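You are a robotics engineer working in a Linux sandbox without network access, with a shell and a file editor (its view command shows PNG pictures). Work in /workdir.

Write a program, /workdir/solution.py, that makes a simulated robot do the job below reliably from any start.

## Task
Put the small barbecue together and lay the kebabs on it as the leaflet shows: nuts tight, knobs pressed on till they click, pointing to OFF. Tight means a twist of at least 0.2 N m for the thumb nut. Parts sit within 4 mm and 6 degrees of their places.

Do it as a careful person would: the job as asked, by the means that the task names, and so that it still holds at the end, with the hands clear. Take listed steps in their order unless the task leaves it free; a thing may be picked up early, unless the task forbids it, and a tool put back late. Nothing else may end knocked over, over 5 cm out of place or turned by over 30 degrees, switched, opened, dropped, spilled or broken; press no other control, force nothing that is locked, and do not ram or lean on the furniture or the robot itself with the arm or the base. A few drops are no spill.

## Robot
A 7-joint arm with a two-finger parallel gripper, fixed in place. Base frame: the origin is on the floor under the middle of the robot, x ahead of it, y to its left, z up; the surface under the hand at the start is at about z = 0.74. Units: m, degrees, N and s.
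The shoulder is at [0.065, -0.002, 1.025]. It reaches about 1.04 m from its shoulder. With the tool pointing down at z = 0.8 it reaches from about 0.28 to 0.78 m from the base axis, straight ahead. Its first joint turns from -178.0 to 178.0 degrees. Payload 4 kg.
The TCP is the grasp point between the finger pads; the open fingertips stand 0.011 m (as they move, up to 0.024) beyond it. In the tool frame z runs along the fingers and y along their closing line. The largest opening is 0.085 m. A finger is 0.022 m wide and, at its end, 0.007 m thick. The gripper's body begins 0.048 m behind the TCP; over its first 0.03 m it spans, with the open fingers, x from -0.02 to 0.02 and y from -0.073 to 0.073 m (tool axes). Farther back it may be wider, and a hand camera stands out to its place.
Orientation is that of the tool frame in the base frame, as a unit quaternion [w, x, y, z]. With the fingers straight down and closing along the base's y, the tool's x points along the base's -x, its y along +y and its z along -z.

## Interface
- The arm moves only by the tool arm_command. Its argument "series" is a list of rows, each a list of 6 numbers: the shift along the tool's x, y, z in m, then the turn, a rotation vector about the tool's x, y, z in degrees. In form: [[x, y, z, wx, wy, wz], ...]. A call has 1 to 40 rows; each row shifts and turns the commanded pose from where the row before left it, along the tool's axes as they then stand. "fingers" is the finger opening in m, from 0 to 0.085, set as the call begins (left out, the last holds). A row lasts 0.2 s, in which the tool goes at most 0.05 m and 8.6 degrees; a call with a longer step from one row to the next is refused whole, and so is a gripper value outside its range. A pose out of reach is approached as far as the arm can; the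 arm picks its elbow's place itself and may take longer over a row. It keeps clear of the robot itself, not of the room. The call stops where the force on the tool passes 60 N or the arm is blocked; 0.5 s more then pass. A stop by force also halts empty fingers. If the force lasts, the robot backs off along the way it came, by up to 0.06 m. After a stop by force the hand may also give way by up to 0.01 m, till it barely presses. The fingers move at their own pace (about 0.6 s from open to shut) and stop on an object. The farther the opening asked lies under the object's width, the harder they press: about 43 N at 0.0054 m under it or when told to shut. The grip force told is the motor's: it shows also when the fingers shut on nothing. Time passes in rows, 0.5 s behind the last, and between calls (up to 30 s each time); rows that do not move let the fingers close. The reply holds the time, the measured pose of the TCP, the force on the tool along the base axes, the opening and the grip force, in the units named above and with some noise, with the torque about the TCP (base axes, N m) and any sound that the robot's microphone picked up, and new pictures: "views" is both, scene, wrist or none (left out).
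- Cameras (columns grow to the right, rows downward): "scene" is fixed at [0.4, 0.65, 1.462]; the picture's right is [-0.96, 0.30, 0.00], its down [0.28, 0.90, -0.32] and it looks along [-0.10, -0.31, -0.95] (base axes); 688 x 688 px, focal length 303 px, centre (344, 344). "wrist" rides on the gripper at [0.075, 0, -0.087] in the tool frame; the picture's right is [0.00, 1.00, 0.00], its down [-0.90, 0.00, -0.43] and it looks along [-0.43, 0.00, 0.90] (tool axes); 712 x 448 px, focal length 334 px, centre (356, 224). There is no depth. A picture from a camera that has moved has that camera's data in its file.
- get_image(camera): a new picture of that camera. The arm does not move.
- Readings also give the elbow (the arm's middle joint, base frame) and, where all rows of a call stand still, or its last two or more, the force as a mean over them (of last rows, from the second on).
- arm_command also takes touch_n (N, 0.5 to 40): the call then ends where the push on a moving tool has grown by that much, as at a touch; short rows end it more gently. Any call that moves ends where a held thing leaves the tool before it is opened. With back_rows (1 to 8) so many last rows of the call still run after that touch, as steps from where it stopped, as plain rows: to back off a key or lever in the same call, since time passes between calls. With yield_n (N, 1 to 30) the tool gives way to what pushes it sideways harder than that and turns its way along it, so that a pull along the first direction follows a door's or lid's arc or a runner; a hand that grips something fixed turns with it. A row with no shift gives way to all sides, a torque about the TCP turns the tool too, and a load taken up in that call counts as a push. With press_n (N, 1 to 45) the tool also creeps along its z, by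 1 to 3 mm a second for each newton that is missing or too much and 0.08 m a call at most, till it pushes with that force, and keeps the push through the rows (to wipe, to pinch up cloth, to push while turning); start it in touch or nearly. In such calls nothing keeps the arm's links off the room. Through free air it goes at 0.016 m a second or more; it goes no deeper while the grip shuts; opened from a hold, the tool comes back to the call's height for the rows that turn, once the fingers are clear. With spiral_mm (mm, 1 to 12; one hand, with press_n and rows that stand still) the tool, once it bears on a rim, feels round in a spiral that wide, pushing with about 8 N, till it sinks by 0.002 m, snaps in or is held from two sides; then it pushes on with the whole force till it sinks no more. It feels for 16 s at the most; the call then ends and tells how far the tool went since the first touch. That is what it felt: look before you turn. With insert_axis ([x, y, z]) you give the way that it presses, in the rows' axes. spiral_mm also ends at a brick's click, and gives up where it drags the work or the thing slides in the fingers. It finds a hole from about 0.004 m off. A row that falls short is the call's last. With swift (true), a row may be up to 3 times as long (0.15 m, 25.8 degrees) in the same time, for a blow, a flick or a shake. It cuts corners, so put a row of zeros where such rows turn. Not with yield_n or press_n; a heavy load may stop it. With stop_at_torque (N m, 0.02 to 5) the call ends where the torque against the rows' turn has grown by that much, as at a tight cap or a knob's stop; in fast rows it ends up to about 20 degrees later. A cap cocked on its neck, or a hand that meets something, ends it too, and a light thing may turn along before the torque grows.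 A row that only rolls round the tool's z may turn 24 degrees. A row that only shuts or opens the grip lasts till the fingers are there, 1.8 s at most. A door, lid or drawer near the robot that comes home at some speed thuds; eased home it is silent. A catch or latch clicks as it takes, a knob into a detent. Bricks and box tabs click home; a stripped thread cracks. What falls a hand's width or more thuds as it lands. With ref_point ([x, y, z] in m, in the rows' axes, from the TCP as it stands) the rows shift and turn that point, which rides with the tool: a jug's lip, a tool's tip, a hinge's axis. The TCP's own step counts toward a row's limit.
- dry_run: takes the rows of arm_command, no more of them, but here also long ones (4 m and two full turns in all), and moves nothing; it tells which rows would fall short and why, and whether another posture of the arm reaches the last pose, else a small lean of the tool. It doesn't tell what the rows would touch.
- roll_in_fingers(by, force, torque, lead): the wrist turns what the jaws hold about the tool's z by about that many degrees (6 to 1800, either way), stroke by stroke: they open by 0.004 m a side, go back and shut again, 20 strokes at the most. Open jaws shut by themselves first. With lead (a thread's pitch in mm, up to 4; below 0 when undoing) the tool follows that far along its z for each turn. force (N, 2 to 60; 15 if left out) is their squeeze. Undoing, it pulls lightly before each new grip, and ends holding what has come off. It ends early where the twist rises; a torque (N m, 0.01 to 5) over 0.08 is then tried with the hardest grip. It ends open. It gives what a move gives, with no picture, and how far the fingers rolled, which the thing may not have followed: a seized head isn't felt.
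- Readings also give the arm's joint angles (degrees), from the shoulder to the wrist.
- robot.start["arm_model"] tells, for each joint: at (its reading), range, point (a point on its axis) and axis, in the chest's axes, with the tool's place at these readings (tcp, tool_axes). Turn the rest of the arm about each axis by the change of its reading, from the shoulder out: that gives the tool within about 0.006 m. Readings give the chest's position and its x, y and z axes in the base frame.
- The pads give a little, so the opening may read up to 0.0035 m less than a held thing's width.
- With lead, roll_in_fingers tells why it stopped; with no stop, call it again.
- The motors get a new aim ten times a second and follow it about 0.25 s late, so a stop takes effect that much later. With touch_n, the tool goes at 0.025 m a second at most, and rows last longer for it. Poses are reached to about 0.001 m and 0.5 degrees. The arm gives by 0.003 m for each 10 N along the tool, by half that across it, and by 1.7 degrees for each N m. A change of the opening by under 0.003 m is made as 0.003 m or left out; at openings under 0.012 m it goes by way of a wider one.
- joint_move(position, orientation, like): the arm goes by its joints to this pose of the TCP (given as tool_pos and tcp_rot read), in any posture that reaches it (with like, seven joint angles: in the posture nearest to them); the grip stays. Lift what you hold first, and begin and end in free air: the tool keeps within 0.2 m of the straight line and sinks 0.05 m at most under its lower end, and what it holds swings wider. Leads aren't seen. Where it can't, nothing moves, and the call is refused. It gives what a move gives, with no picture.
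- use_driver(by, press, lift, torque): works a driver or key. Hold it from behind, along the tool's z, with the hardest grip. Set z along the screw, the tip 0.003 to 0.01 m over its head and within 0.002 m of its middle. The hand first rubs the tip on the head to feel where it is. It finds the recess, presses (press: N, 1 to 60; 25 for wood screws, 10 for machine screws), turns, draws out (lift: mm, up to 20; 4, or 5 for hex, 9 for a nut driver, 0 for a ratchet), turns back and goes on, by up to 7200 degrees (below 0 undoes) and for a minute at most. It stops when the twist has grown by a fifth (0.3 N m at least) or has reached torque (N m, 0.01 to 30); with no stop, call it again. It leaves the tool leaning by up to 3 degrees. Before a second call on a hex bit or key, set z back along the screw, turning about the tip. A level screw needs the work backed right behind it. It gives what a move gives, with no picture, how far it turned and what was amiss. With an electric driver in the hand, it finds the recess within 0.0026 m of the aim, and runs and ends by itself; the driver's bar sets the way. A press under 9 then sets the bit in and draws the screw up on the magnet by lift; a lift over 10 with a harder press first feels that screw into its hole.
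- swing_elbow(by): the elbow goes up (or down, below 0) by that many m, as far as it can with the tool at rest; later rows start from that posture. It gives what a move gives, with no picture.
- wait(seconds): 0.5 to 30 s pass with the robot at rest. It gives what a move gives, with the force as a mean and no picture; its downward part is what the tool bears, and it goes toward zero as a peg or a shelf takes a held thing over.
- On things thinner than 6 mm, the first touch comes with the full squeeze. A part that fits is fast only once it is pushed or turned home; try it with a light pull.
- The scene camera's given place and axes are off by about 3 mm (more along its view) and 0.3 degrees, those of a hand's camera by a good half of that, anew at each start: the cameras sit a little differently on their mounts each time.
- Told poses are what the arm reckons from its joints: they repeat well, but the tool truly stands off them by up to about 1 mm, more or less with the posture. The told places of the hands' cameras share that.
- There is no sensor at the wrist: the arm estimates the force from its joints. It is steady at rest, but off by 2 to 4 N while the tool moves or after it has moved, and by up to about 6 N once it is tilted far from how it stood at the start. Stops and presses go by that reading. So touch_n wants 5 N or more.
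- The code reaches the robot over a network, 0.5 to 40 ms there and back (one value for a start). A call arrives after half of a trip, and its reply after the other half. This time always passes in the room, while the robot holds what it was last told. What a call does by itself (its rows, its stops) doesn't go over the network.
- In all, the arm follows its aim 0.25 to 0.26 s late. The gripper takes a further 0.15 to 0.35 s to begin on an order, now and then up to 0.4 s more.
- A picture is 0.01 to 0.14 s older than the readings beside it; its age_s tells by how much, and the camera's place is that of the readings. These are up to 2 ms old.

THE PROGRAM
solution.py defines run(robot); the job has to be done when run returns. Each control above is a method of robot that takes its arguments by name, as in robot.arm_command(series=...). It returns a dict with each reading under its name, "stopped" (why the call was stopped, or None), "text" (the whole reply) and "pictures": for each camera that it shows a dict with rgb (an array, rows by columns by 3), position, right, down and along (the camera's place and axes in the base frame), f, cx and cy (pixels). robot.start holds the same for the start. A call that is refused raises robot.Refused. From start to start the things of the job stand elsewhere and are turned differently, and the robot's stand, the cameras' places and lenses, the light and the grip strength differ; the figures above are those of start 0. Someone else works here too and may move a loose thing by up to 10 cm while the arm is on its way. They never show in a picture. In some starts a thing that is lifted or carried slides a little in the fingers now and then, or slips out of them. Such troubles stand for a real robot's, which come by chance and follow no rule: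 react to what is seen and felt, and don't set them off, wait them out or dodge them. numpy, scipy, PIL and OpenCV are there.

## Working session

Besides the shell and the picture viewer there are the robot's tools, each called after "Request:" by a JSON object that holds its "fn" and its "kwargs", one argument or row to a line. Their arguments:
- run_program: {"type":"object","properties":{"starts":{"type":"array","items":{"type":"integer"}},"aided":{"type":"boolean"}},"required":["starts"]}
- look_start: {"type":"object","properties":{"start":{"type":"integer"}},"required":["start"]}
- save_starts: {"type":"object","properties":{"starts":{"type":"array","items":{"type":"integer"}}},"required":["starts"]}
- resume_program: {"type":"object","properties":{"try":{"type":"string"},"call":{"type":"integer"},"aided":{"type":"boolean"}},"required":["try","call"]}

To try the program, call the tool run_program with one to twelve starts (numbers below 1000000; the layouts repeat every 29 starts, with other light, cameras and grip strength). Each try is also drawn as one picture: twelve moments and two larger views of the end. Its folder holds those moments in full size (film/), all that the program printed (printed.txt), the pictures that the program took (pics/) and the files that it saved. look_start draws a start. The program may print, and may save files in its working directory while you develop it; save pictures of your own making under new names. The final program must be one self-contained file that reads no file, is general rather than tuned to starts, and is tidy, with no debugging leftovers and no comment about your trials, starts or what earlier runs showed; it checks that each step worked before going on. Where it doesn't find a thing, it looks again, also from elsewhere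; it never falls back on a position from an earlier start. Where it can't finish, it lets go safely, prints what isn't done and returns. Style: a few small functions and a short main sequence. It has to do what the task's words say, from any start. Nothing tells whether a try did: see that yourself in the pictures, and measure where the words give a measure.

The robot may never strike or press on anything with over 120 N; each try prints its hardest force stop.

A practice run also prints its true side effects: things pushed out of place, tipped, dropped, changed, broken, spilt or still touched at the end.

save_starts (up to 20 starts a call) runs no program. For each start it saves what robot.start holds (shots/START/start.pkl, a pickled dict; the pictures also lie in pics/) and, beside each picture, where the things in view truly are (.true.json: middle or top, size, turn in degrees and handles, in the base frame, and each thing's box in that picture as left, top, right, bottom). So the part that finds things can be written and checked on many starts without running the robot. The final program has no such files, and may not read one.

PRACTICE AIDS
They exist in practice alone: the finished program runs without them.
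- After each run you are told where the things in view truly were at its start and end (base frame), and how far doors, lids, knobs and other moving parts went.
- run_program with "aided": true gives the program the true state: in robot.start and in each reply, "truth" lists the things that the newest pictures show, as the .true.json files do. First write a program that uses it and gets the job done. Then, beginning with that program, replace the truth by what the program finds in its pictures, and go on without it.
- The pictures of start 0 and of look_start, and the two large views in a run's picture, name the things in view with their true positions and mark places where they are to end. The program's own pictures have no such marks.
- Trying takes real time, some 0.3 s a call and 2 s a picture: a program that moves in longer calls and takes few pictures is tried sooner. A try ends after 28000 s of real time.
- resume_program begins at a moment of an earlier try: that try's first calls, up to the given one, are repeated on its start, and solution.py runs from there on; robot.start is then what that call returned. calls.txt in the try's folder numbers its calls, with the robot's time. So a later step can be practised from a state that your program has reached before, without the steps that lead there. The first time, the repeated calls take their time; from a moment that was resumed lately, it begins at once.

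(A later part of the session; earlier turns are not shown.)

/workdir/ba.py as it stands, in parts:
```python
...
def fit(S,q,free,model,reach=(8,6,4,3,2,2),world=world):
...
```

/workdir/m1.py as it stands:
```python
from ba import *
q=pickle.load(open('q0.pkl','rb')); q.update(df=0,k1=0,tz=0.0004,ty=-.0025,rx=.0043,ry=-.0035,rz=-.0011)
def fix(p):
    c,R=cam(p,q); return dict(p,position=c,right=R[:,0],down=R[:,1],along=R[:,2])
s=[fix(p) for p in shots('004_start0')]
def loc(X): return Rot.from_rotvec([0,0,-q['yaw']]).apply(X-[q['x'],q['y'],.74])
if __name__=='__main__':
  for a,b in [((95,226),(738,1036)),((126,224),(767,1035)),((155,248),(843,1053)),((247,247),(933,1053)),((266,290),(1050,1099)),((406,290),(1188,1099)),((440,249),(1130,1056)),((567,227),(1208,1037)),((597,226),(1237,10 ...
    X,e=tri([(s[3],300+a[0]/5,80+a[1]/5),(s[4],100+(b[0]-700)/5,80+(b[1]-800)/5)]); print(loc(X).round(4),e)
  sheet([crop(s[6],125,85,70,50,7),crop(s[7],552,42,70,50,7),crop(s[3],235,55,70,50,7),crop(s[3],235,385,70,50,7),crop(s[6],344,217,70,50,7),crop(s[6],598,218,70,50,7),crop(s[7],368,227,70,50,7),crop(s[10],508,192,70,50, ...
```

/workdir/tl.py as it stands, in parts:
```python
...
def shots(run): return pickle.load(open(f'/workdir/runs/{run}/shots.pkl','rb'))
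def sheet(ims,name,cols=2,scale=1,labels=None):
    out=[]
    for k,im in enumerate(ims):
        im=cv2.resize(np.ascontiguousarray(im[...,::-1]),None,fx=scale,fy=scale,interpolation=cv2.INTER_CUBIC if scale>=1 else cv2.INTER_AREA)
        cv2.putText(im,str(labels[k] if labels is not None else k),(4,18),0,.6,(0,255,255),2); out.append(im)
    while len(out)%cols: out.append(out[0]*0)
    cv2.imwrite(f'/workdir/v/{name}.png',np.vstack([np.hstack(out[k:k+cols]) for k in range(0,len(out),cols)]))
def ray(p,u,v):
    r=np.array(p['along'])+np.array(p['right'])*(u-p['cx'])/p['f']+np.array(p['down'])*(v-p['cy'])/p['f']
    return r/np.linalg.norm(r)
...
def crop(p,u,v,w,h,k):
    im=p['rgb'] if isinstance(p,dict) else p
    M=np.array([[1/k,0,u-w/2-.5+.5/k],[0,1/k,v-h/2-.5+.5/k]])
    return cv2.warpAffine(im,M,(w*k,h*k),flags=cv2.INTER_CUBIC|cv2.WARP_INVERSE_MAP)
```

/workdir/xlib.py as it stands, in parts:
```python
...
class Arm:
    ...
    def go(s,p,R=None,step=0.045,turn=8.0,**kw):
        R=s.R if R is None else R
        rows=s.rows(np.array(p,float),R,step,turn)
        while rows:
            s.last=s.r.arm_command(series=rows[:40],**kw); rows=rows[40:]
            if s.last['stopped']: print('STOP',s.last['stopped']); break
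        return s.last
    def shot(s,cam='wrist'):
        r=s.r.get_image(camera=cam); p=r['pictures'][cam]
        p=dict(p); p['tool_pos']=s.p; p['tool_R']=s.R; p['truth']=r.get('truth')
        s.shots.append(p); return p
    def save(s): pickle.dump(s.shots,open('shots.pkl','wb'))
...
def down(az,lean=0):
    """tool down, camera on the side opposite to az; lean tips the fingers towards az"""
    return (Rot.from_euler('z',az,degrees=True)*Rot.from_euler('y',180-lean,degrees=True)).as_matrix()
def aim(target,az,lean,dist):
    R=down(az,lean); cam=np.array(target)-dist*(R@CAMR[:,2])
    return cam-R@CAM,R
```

View /workdir/v/a.png

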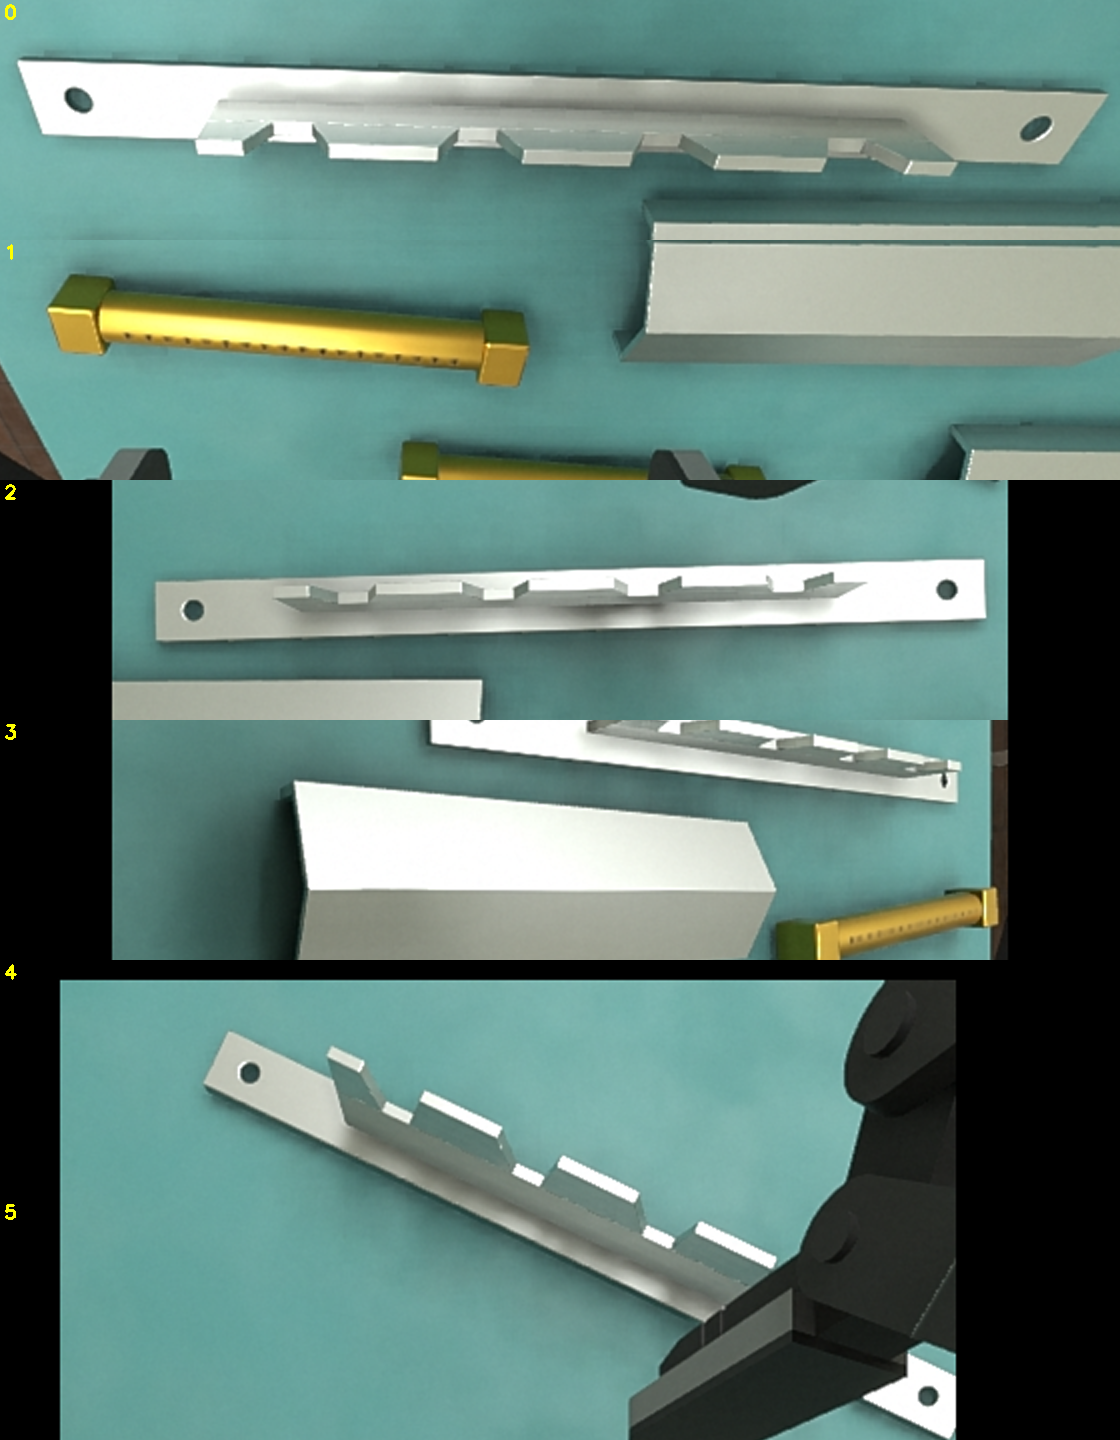

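```bash
cd /workdir; cat > m3.py <<'E'
from m1 import *
import ba
S=shots('004_start0')
C={k:q[k] for k in 'tx ty tz rx ry rz k1 df'.split()}
def pose(x,y,yaw): return dict(C,x=x,y=y,z=0,yaw=np.radians(yaw))
def circ(x,y,z,r,n=12):
    a=np.linspace(0,2*np.pi,n+1); P=np.stack([x+r*np.cos(a),y+r*np.sin(a),z+0*a],1); return [[P[i],P[i+1]] for i in range(n)]
def rail(q):
    L,W,t,f,H=[q[k] for k in 'L W t f H'.split()]; G=[]
    for s in(-1,1):
        G+=[[(-L,s*W,t),(L,s*W,t)],[(s*L,-W,t),(s*L,W,t)]]+circ(s*q['hx'],0,t,q['hr'])
        for a,b,z in((0,q['n1']-q['nw'],H),(q['n1']+q['nw'],q['n2']-q['nw'],H),(q['n2']+q['nw'],q['e'],H),(q['n1']-q['nb'],q['n1']+q['nb'],q['nz']),(q['n2']-q['nb'],q['n2']+q['nb'],q['nz'])):
            for y in(-f,f): G.append([(s*a,y,z),(s*b,y,z)])
            for x in(a,b): G.append([(s*x,-f,z),(s*x,f,z)])
    return G,[((-.1,-.002,0),(.1,.002,.014))]+[((x-.014,-.002,0),(x+.014,.002,.03)) for x in(-.05,0,.05)]
def Lq(X,qq): return Rot.from_rotvec([0,0,-qq['yaw']]).apply(X-[qq['x'],qq['y'],.74]).round(4)
def onplane(p,u,v,qq,axis,val):
    R=Rot.from_rotvec([0,0,qq['yaw']]); c=R.inv().apply(p['position']-np.array([qq['x'],qq['y'],.74])); r=R.inv().apply(ray(p,u,v))
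    return (c+r*(val-c[axis])/r[axis]).round(4)
r=pose(.058,.577,56)
for X,Y in [(196,152),(243,154),(275,141),(313,141),(329,158),(437,161),(459,146),(497,147),(523,164),(632,166),(714,168),(823,171),(905,174),(950,175)]:
    print(onplane(s[13],150+X/2,70+Y/2,r,1,-.002))
r.update(L=.152,W=.011,t=.003,f=.002,H=.03,hx=.138,hr=.004,n1=.026,n2=.078,nw=.011,nb=.005,nz=.016,e=.1)
r,o=fit(S[13:17],r,[k for k in r if k not in C and k!='z'],rail,(4,3,2,2)); im=o[:1]
def cover(q):
    G=[]
    for s in(-1,1):
        G+=[[(s*q['W'],-q['L'],q['h']),(s*q['W'],q['L'],q['h'])]]
        for e in(-1,1): G+=[[(s*q['W'],e*q['L'],q['h']),(0,e*q['L'],q['H'])]]
    return G+[[(0,-q['L'],q['H']),(0,q['L'],q['H'])]],[]
c=pose(.164,.64,-33); c.update(W=.025,L=.0795,h=.012,H=.027)
c,o=fit([S[k] for k in(1,2,3,13,14,15,16)],c,[k for k in c if k not in C and k!='z'],cover,(6,4,3,2,2))
def burner(q):
    G=[]
    for e in(-1,1):
        P=[(-q['W'],e*q['L'],q['H']),(q['W'],e*q['L'],q['H']),(q['W'],e*q['l'],q['H']),(-q['W'],e*q['l'],q['H'])]
        G+=[[P[i],P[i-1]] for i in range(4)]
    return G,[]
b=pose(.206,.519,141); b.update(W=.01,L=.0795,l=.065,H=.02)
b,o=fit([S[k] for k in(2,3,8,14,15,16)],b,[k for k in b if k not in C and k!='z'],burner,(3,2,2))
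print('tube',onplane(s[14],386,300,pose(.072,.47,-38),2,.01),onplane(s[14],409,300,pose(.072,.47,-38),2,.01))
k=pose(.653,.19,-32)
for n,u,v,z in [('tip',683,582-448,.016),('pep1',683,623-448,.028),('meat4end',684,756-448,.022),('handle',684,801-448,.022)]: print(n,onplane(s[2],u,v,k,2,z))
sheet([crop(s[11],420,224,460,448,3)],'a',1)
E
python3 m3.py
```

```text
[-0.0983 -0.002   0.0282]
[-0.0858 -0.002   0.0287]
[-0.0787 -0.002   0.021 ]
[-0.0685 -0.002   0.0205]
[-0.0632 -0.002   0.0299]
[-0.035  -0.002   0.0302]
[-0.0288 -0.002   0.0215]
[-0.0185 -0.002   0.0216]
[-0.0126 -0.002   0.0308]
[ 0.016  -0.002   0.0306]
[ 0.0374 -0.002   0.0306]
[ 0.0658 -0.002   0.031 ]
[ 0.087  -0.002   0.0316]
[ 0.0988 -0.002   0.0316]
4 1073 0.162
3 1160 0.196
2 1133 0.224
2 1133 0.245
{'tx': 0.0009, 'ty': -0.0025, 'tz': 0.0004, 'rx': 0.0043, 'ry': -0.0035, 'rz': -0.0011, 'k1': 0.0, 'df': 0.0, 'x': 0.0585, 'y': 0.5776, 'z': 0.0, 'yaw': 0.9709, 'L': 0.152, 'W': 0.0109, 't': 0.0043, 'f': 0.002, 'H': 0.0305, 'hx': 0.1382, 'hr': 0.0038, 'n1': 0.0249, 'n2': 0.075, 'nw': 0.0109, 'nb': 0.0051, 'nz': 0.0187, 'e': 0.0978}
0.25 0.25 0.02 0.02 6 866 0.337
4 845 0.286
3 854 0.27
2 846 0.267
2 846 0.261
{'tx': 0.0009, 'ty': -0.0025, 'tz': 0.0004, 'rx': 0.0043, 'ry': -0.0035, 'rz': -0.0011, 'k1': 0.0, 'df': 0.0, 'x': 0.1648, 'y': 0.6406, 'z': 0.0, 'yaw': -0.5778, 'W': 0.025, 'L': 0.08, 'h': 0.0153, 'H': 0.0288}
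0.25 0.26 0.51 0.25 0.26 0.24 0.51 3 167 0.353
2 150 0.349
2 150 0.315
{'tx': 0.0009, 'ty': -0.0025, 'tz': 0.0004, 'rx': 0.0043, 'ry': -0.0035, 'rz': -0.0011, 'k1': 0.0, 'df': 0.0, 'x': 0.2067, 'y': 0.519, 'z': 0.0, 'yaw': 2.4658, 'W': 0.0096, 'L': 0.0788, 'l': 0.0646, 'H': 0.0204}
0.25 0.61 0.74 0.42 0.24 0.27 tube [-0.0026  0.0321  0.01  ] [0.0137 0.0336 0.01  ]
tip [0.0023 0.1458 0.016 ]
pep1 [-0.0098  0.1025  0.028 ]
meat4end [-0.0049 -0.0299  0.022 ]
handle [-0.0056 -0.075   0.022 ]
```

View /workdir/v/a.png

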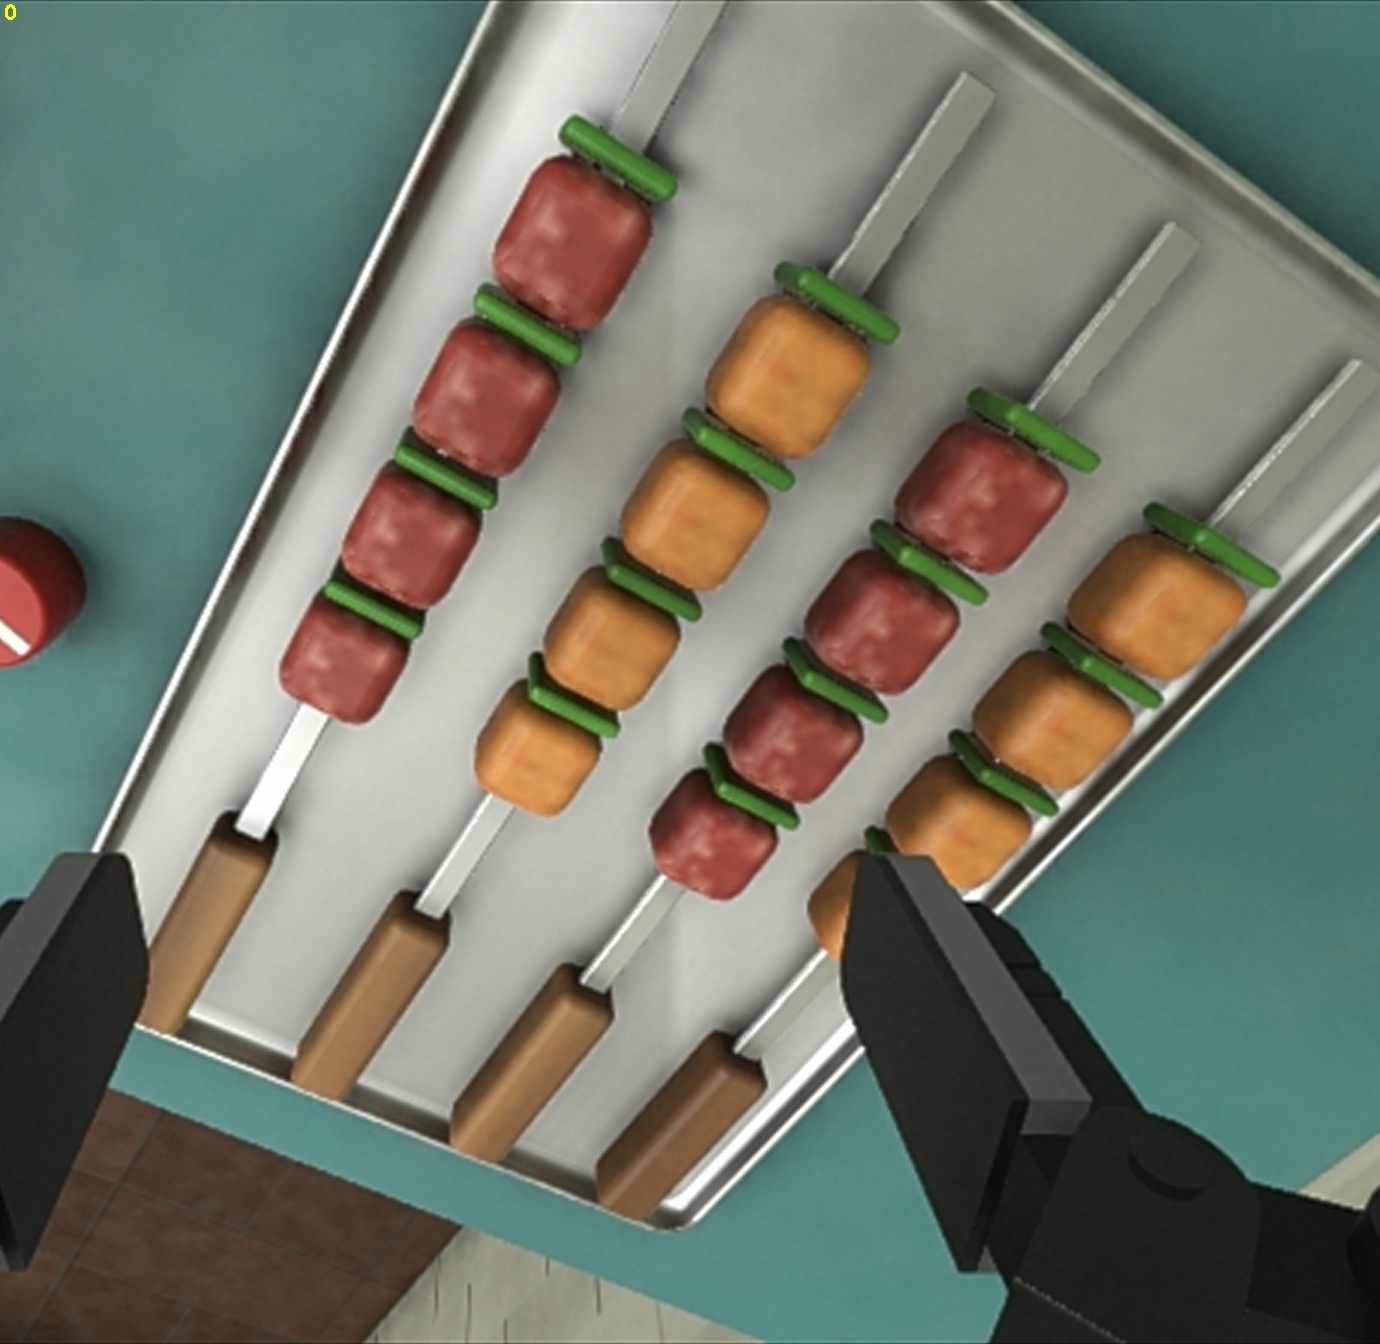

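View /workdir/runs/004_start0/film.png

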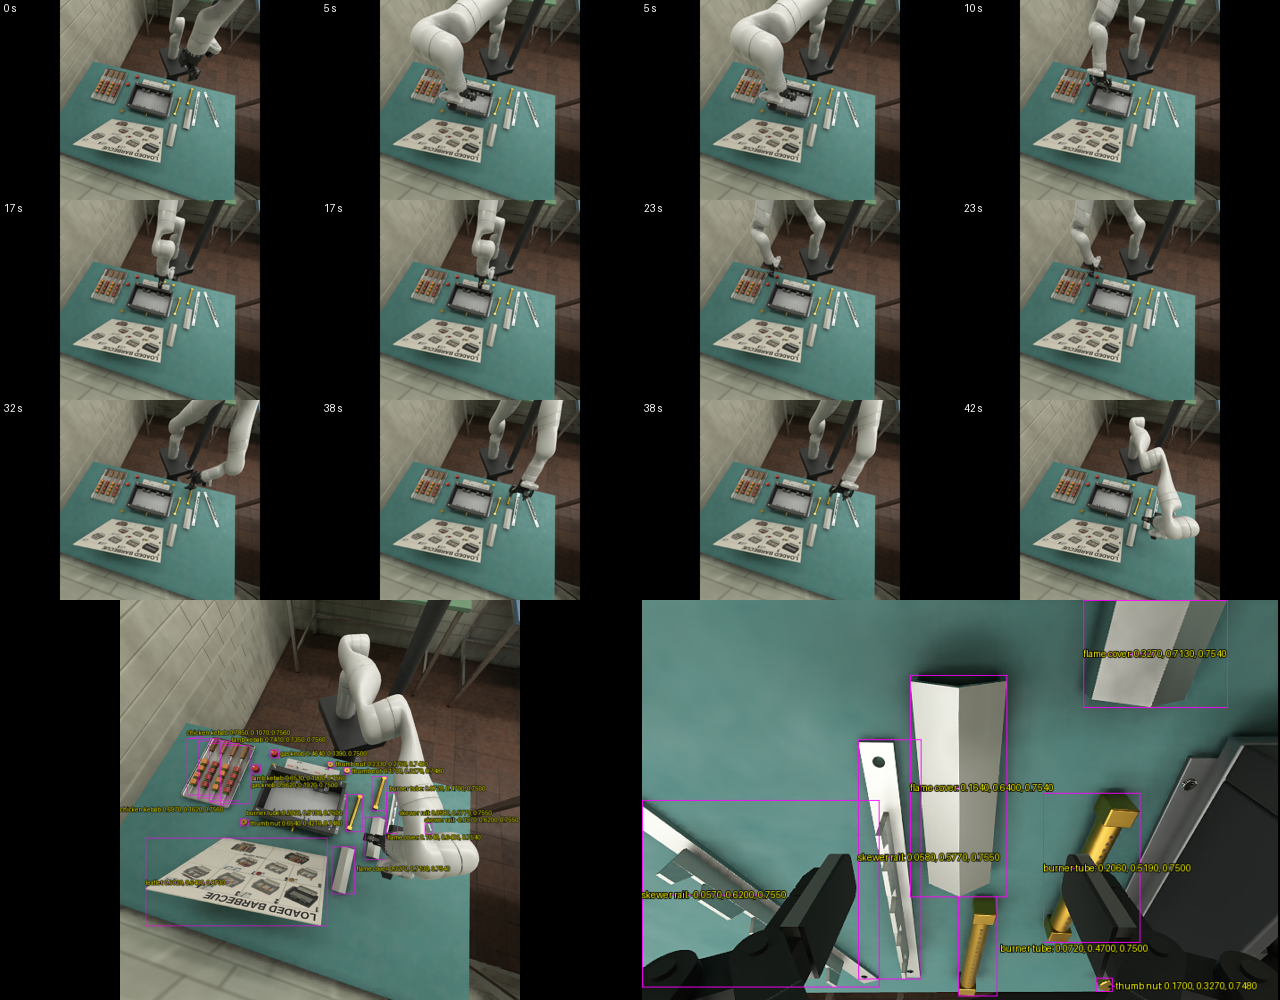

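```bash
cd /workdir; python3 -c "
from tl import *
s=shots('004_start0')
print(s[0]['truth'])
"
```

```text
[{'name': 'burner tube', 'centre': [0.206, 0.519, 0.75], 'size': [0.02, 0.159, 0.02], 'yaw': 141.0, 'tilt': 0, 'foot_top_z': [0.74, 0.76]}, {'name': 'flame cover', 'centre': [0.164, 0.64, 0.754], 'size': [0.05, 0.159, 0.027], 'yaw': -33.0, 'tilt': 0, 'foot_top_z': [0.74, 0.767]}, {'name': 'burner tube', 'centre': [0.072, 0.47, 0.75], 'size': [0.02, 0.159, 0.02], 'yaw': -38.0, 'tilt': 0, 'foot_top_z': [0.74, 0.76]}, {'name': 'flame cover', 'centre': [0.327, 0.713, 0.754], 'size': [0.05, 0.159, 0.027], 'yaw': -33.0, 'tilt': 0, 'foot_top_z': [0.74, 0.767]}, {'name': 'skewer rail', 'centre': [-0.057, 0.62, 0.755], 'size': [0.304, 0.022, 0.03], 'yaw': -97.0, 'tilt': 0, 'foot_top_z': [0.74, 0.77]}, {'name': 'skewer rail', 'centre': [0.058, 0.577, 0.755], 'size': [0.304, 0.022, 0.03], 'yaw': 56.0, 'tilt': 0, 'foot_top_z': [0.74, 0.77]}, {'name': 'lamb kebab', 'centre': [0.741, 0.135, 0.756], 'size': [0.026, 0.292, 0.024], 'yaw': -32.0, 'tilt': 0, 'foot_top_z': [0.744, 0.768]}, {'name': 'lamb kebab', 'centre': [0.653, 0.19, 0.756], 'size': [0.026, 0.292, 0.024], 'yaw': -32.0, 'tilt': 0, 'foot_top_z': [0.744, 0.768]}, {'name': 'chicken kebab', 'centre': [0.785, 0.107, 0.756], 'size': [0.026, 0.292, 0.024], 'yaw': -32.0, 'tilt': 0, 'foot_top_z': [0.744, 0.768]}, {'name': 'chicken kebab', 'centre': [0.697, 0.162, 0.756], 'size': [0.026, 0.292, 0.024], 'yaw': -32.0, 'tilt': 0, 'foot_top_z': [0.744, 0.768]}, {'name': 'gas knob', 'centre': [0.464, 0.139, 0.75], 'size': [0.032, 0.032, 0.021], 'yaw': 65.0, 'tilt': 0, 'foot_top_z': [0.74, 0.761]}, {'name': 'gas knob', 'centre': [0.562, 0.192, 0.75], 'size': [0.032, 0.032, 0.021], 'yaw': 38.0, 'tilt': 0, 'foot_top_z': [0.74, 0.761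]}, {'name': 'thumb nut', 'centre': [0.17, 0.327, 0.748], 'size': [0.026, 0.026, 0.016], 'yaw': 79.0, 'tilt': 0, 'foot_top_z': [0.74, 0.756]}, {'name': 'thumb nut', 'centre': [0.481, 0.206, 0.748], 'size': [0.026, 0.026, 0.016], 'yaw': -89.0, 'tilt': 0, 'foot_top_z': [0.74, 0.756]}, {'name': 'thumb nut', 'centre': [0.233, 0.275, 0.748], 'size': [0.026, 0.026, 0.016], 'yaw': -122.0, 'tilt': 0, 'foot_top_z': [0.74, 0.756]}, {'name': 'thumb nut', 'centre': [0.654, 0.421, 0.748], 'size': [0.026, 0.026, 0.016], 'yaw': -16.0, 'tilt': 0, 'foot_top_z': [0.74, 0.756]}]
```

```bash
cd /workdir; python3 -c "
from m1 import *
print(tri([(s[0],682,380),(s[9],655,222)]))
print(tri([(s[2],510,5),(s[9],655,222)]))
print(tri([(s[0],595,178),(s[8],597,280)]))
"
cat > solution.py <<'E'
import sys; sys.path.insert(0,'/workdir')
from xlib import *
def run(robot):
    a=Arm(robot)
    def v(t,azz,lean,d):
        p,R=aim(np.array(t),azz,lean,d)
        r=a.go(p,R); a.go(p,R); a.shot(); print(len(a.shots)-1,np.round(a.p-p,4),r['joint angles'])
    v([0.66,0.53,0.80],25,25,0.30)
    v([0.66,0.53,0.80],25,25,0.18)
    v([0.66,0.53,0.80],25,25,0.14)
    v([0.66,0.53,0.80],25,25,0.30)
    a.go(np.array([0.3,0.45,1.05]),down(-10))
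    v([0.48,0.625,0.80],40,25,0.30)
    v([0.48,0.625,0.80],40,25,0.16)
    v([0.48,0.625,0.80],40,25,0.30)
    a.go(np.array([0.2,0.55,1.05]),down(-60))
    v([-0.13,0.72,0.74],-100,-20,0.16)
    for g in (0.07,0.06,0.05,0.04,0.03,0.02,0.01,0.0):
        r=robot.arm_command(series=[[0]*6]*4,fingers=g); a.shot(); a.shots[-1]['gap']=r['finger_gap']; print(r['finger_gap'],r['time'])
    print(r['text']); print(r.keys())
    print(robot.dry_run(series=[[0,0,0,0,0,90],[0.3,0,0,0,0,0]]))
    a.save()
E
```

```text
(array([0.45067983, 0.49568807, 0.97437271]), [[-135.4, -9.0], [692.5, -20.9]])
(array([0.5885017 , 0.49825967, 0.84613904]), [[-7.4, -5.8], [-12.6, 6.9]])
(array([0.47883967, 0.62761925, 0.79577093]), [[0.4, -0.1], [-0.4, -0.1]])
```

Request:
{"fn": "run_program", "kwargs": {
  "starts": [0]
}}

```text
start 0: the program ran to its end; ended at 43 s after 43 calls; force stops 0; side effects: none; picture: runs/005_start0/film.png
truly, at the start (base frame, m): burner tube middle [0.206, 0.519, 0.75], turned 141.0 degrees; flame cover middle [0.164, 0.64, 0.754], turned -33.0 degrees; burner tube middle [0.072, 0.47, 0.75], turned -38.0 degrees; flame cover middle [0.327, 0.713, 0.754], turned -33.0 degrees; skewer rail middle [-0.057, 0.62, 0.755], turned -97.0 degrees; skewer rail middle [0.058, 0.577, 0.755], turned 56.0 degrees; lamb kebab middle [0.741, 0.135, 0.756], turned -32.0 degrees; lamb kebab middle [0.653, 0.19, 0.756], turned -32.0 degrees; chicken kebab middle [0.785, 0.107, 0.756], turned -32.0 degrees; chicken kebab middle [0.697, 0.162, 0.756], turned -32.0 degrees; gas knob middle [0.464, 0.139, 0.75], turned 65.0 degrees; gas knob middle [0.562, 0.192, 0.75], turned 38.0 degrees; thumb nut middle [0.17, 0.327, 0.748], turned 79.0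 degrees; thumb nut middle [0.233, 0.275, 0.748], turned -122.0 degrees; thumb nut middle [0.654, 0.421, 0.748], turned -16.0 degrees
truly, at the end (base frame, m): burner tube middle [0.206, 0.519, 0.75], turned 141.0 degrees; flame cover middle [0.164, 0.64, 0.754], turned -33.0 degrees; burner tube middle [0.072, 0.47, 0.75], turned -38.0 degrees; flame cover middle [0.327, 0.713, 0.754], turned -33.0 degrees; skewer rail middle [-0.057, 0.62, 0.755], turned -97.0 degrees; skewer rail middle [0.058, 0.577, 0.755], turned 56.0 degrees; lamb kebab middle [0.741, 0.135, 0.756], turned -32.0 degrees; lamb kebab middle [0.653, 0.19, 0.756], turned -32.0 degrees; chicken kebab middle [0.785, 0.107, 0.756], turned -32.0 degrees; chicken kebab middle [0.697, 0.162, 0.756], turned -32.0 degrees; gas knob middle [0.464, 0.139, 0.75], turned 65.0 degrees; gas knob middle [0.562, 0.192, 0.75], turned 38.0 degrees; thumb nut middle [0.17, 0.327, 0.748], turned 79.0 degrees; thumb nut middle [0.233, 0.275, 0.748], turned -122.0 degrees; thumb nut middle [0.654, 0.421, 0.748], turned -16.0 degrees
0 [ 0.0002 -0.0006 -0.0011] [49.8, 39.8, 1.5, 73.1, 12.8, 44.9, 148.8]
1 [-0.0004  0.0001  0.    ] [45.2, 56.5, -0.7, 54.1, 12.5, 46.7, 152.6]
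2 [-0.     -0.0001 -0.0006] [44.1, 62.8, -1.5, 44.6, 12.4, 49.7, 154.2]
3 [-0.      0.0003 -0.0006] [49.4, 39.5, 1.0, 74.3, 13.5, 43.4, 148.3]
4 [-0.0001  0.0006  0.0002] [62.4, 34.0, -2.3, 84.5, 17.2, 40.1, 145.1]
5 [-0.0002  0.0001 -0.0001] [57.9, 52.3, -4.1, 65.8, 17.9, 39.5, 148.7]
6 [0.0007 0.0006 0.    ] [63.3, 33.9, -1.6, 84.7, 17.9, 39.8, 144.0]
7 [-0.0011  0.0004 -0.001 ] [108.4, 58.7, -2.7, 62.3, 17.8, 42.9, -40.9]
0.07 31.4
0.06 33.0
0.05 34.7
0.0399 36.5
0.0299 38.2
0.0201 40.0
0.01 41.5
0.0 43.2
time: 43.2
tool_pos: [-0.1356, 0.6956, 0.7907]
tcp_rot: [-0.111, 0.755, 0.633, 0.133]
force: [-1.0, 1.8, -3.0]
mean force: [-0.95, 1.82, -3.0]
ft_torque: [0.03, -0.09, -0.07]
finger_gap: 0.0
grip_force: 32.4
joint angles: [108.7, 58.8, -2.6, 62.1, 17.8, 43.1, -41.1]
elbow: [-0.0501, 0.3429, 1.2431]
joints allow a turn about the tool's z of: [0.0, -240.0]
chest position: [0.0001, 0.0, 1.025]
chest axes: [[1.0, 0.0, 0.0], [0.0, 1.0, 0.0], [0.0, 0.0, 1.0]]
dict_keys(['stopped', 'text', 'time', 'tool_pos', 'tcp_rot', 'force', 'mean force', 'ft_torque', 'finger_gap', 'grip_force', 'joint angles', 'elbow', "joints allow a turn about the tool's z of", 'chest position', 'chest axes', 'pictures'])
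{'stopped': None, 'text': 'every row is in reach', 'every row is in reach': '', 'pictures': {}}
```

```bash
cd /workdir; python3 -c "
from tl import *
s=shots('005_start0')
sheet([s[1]['rgb'][::-1,::-1],s[2]['rgb'][::-1,::-1],s[5]['rgb'][::-1,::-1],s[7]['rgb'],s[10]['rgb'],s[12]['rgb'],s[13]['rgb'],s[15]['rgb']],'a')
"
```

```text
(no output)
```

View /workdir/v/a.png

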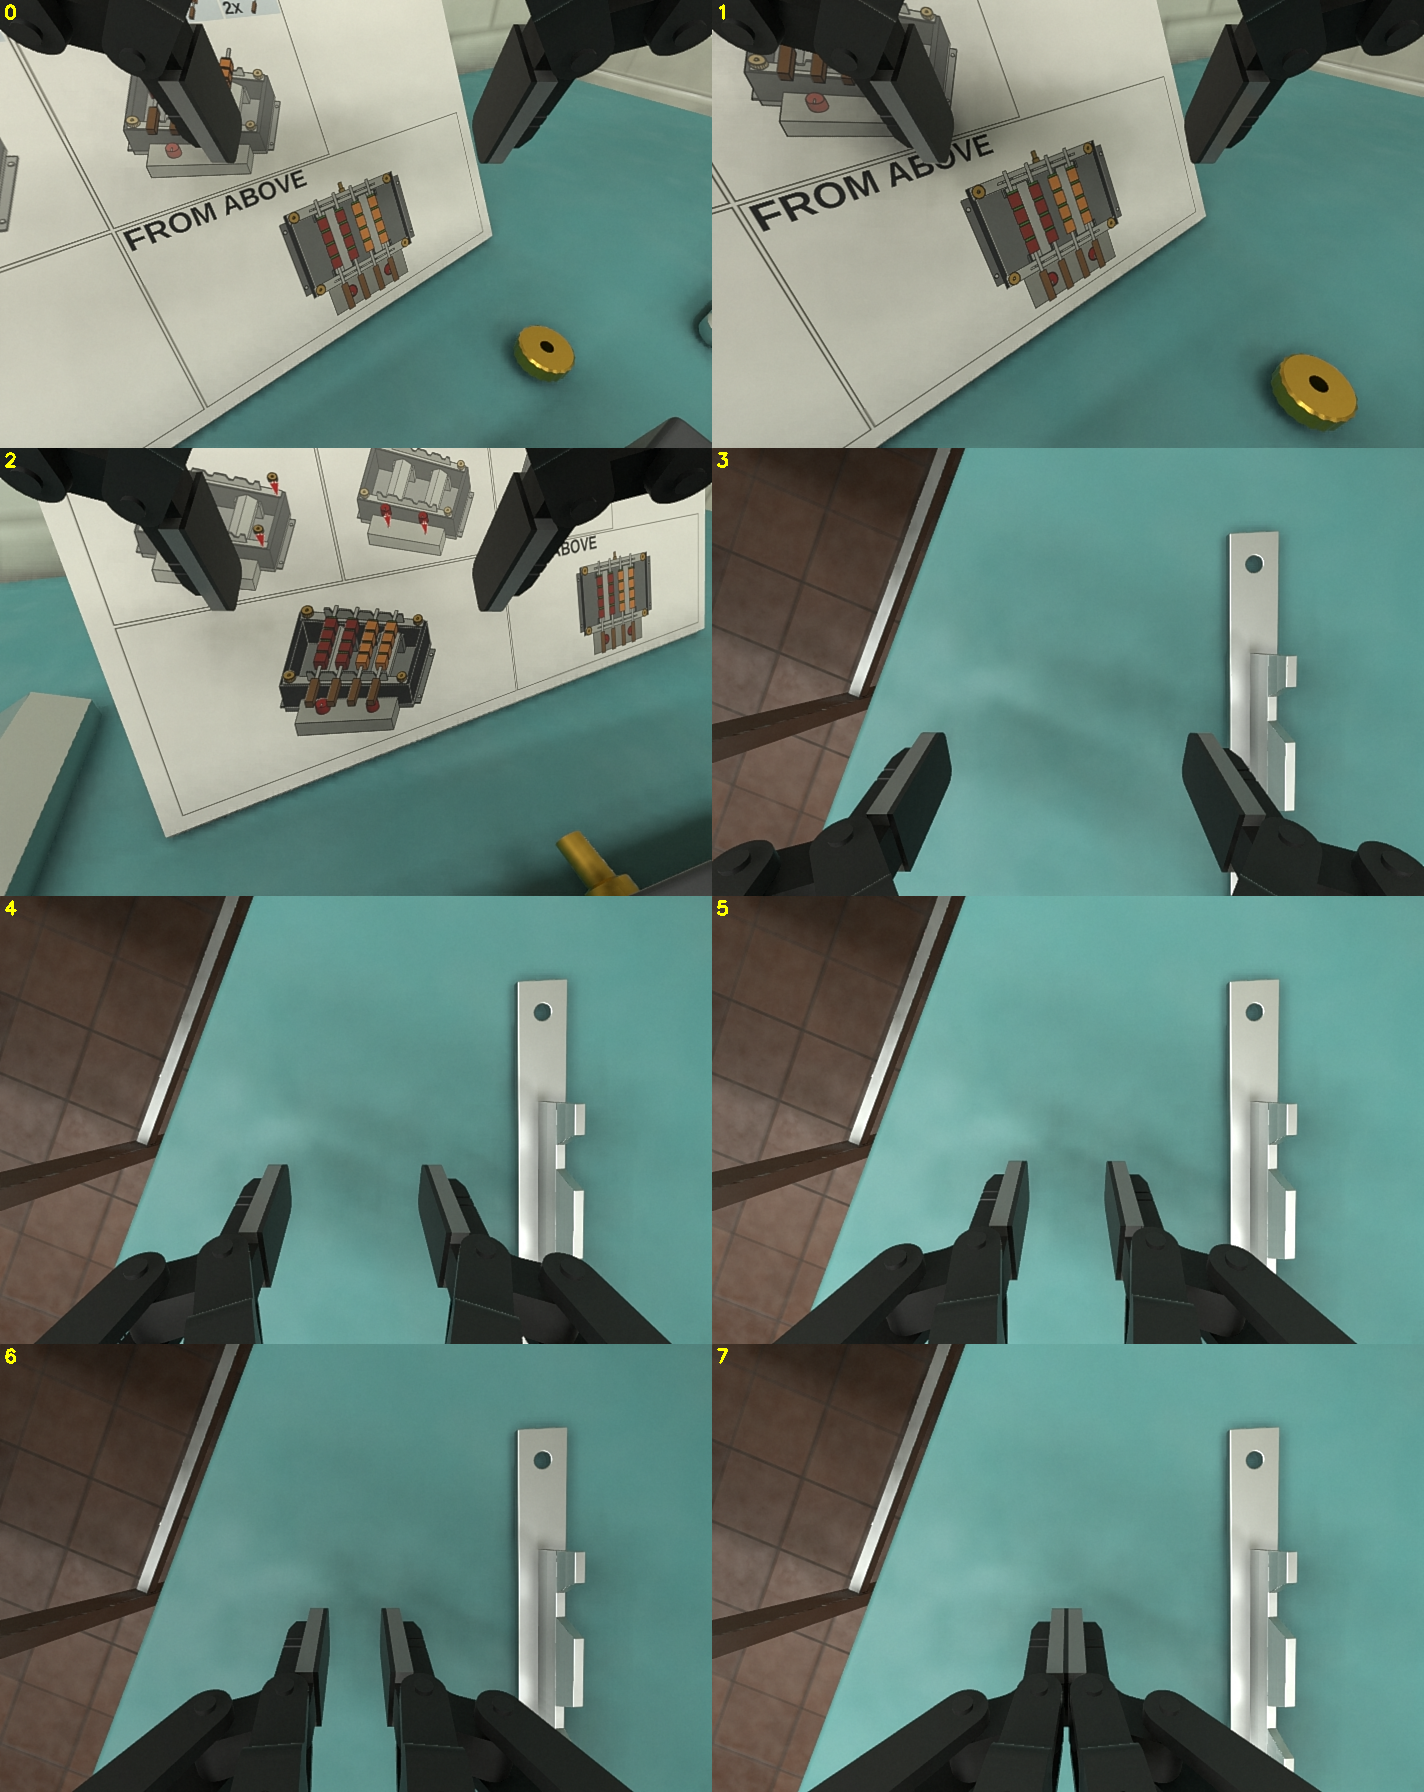

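```bash
cd /workdir; python3 -c "
from tl import *
s=shots('005_start0')
out=[]
for k,pts in ((2,[(267,191),(376,148),(302,278),(397,224)]),(1,[(293,218),(391,178),(320,290),(405,242)])):
    im=np.ascontiguousarray(s[k]['rgb'][::-1,::-1]); f=im.astype(float)
    P=[]
    for u,v in pts:
        for it in range(4):
            Y,X=np.mgrid[:448,:712]; w=np.clip((f[...,0]-f[...,2])/(f[...,0]+20)-.2,0,.15)*(np.hypot(X-u,Y-v)<11); u,v=(w*X).sum()/w.sum(),(w*Y).sum()/w.sum()
        P.append((u,v))
    Q=np.array([(-138,93),(138,93),(-138,-93),(138,-93)])*[2,-2]+[380,280]
    H=cv2.getPerspectiveTransform(np.float32(P),np.float32(Q)); o=cv2.warpPerspective(im,H,(760,700),flags=cv2.INTER_CUBIC)
    for y in range(-200,130,20): cv2.line(o,(375,280-2*y),(385,280-2*y),(0,0,255)); cv2.putText(o,str(y),(0,284-2*y),0,.4,(0,0,255))
    out.append(o)
    g=o.astype(float); 
    for x in(-75,-25,25,75):
        c=g[:,380+2*x-8:380+2*x+8].mean(1); sat=(c.max(1)-c.min(1))/c.max(1)>.33
        print(x,[(280-i)/2 for i in np.nonzero(np.diff(sat))[0]])
sheet(out,'a')
"

```

```text
-75 [np.float64(71.0), np.float64(-64.5), np.float64(-109.5), np.float64(-179.0)]
-25 [np.float64(70.5), np.float64(-64.5), np.float64(-109.5), np.float64(-178.5)]
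25 [np.float64(70.5), np.float64(-65.0), np.float64(-109.5), np.float64(-179.0)]
75 [np.float64(71.0), np.float64(-65.0), np.float64(-110.0), np.float64(-178.5)]
-75 [np.float64(70.5), np.float64(34.5), np.float64(34.0), np.float64(-64.0), np.float64(-110.0), np.float64(-178.5)]
-25 [np.float64(69.5), np.float64(-64.0), np.float64(-110.0), np.float64(-178.5)]
25 [np.float64(70.0), np.float64(-65.5), np.float64(-110.0), np.float64(-178.5)]
75 [np.float64(70.5), np.float64(-65.5), np.float64(-110.0), np.float64(-178.5)]
```

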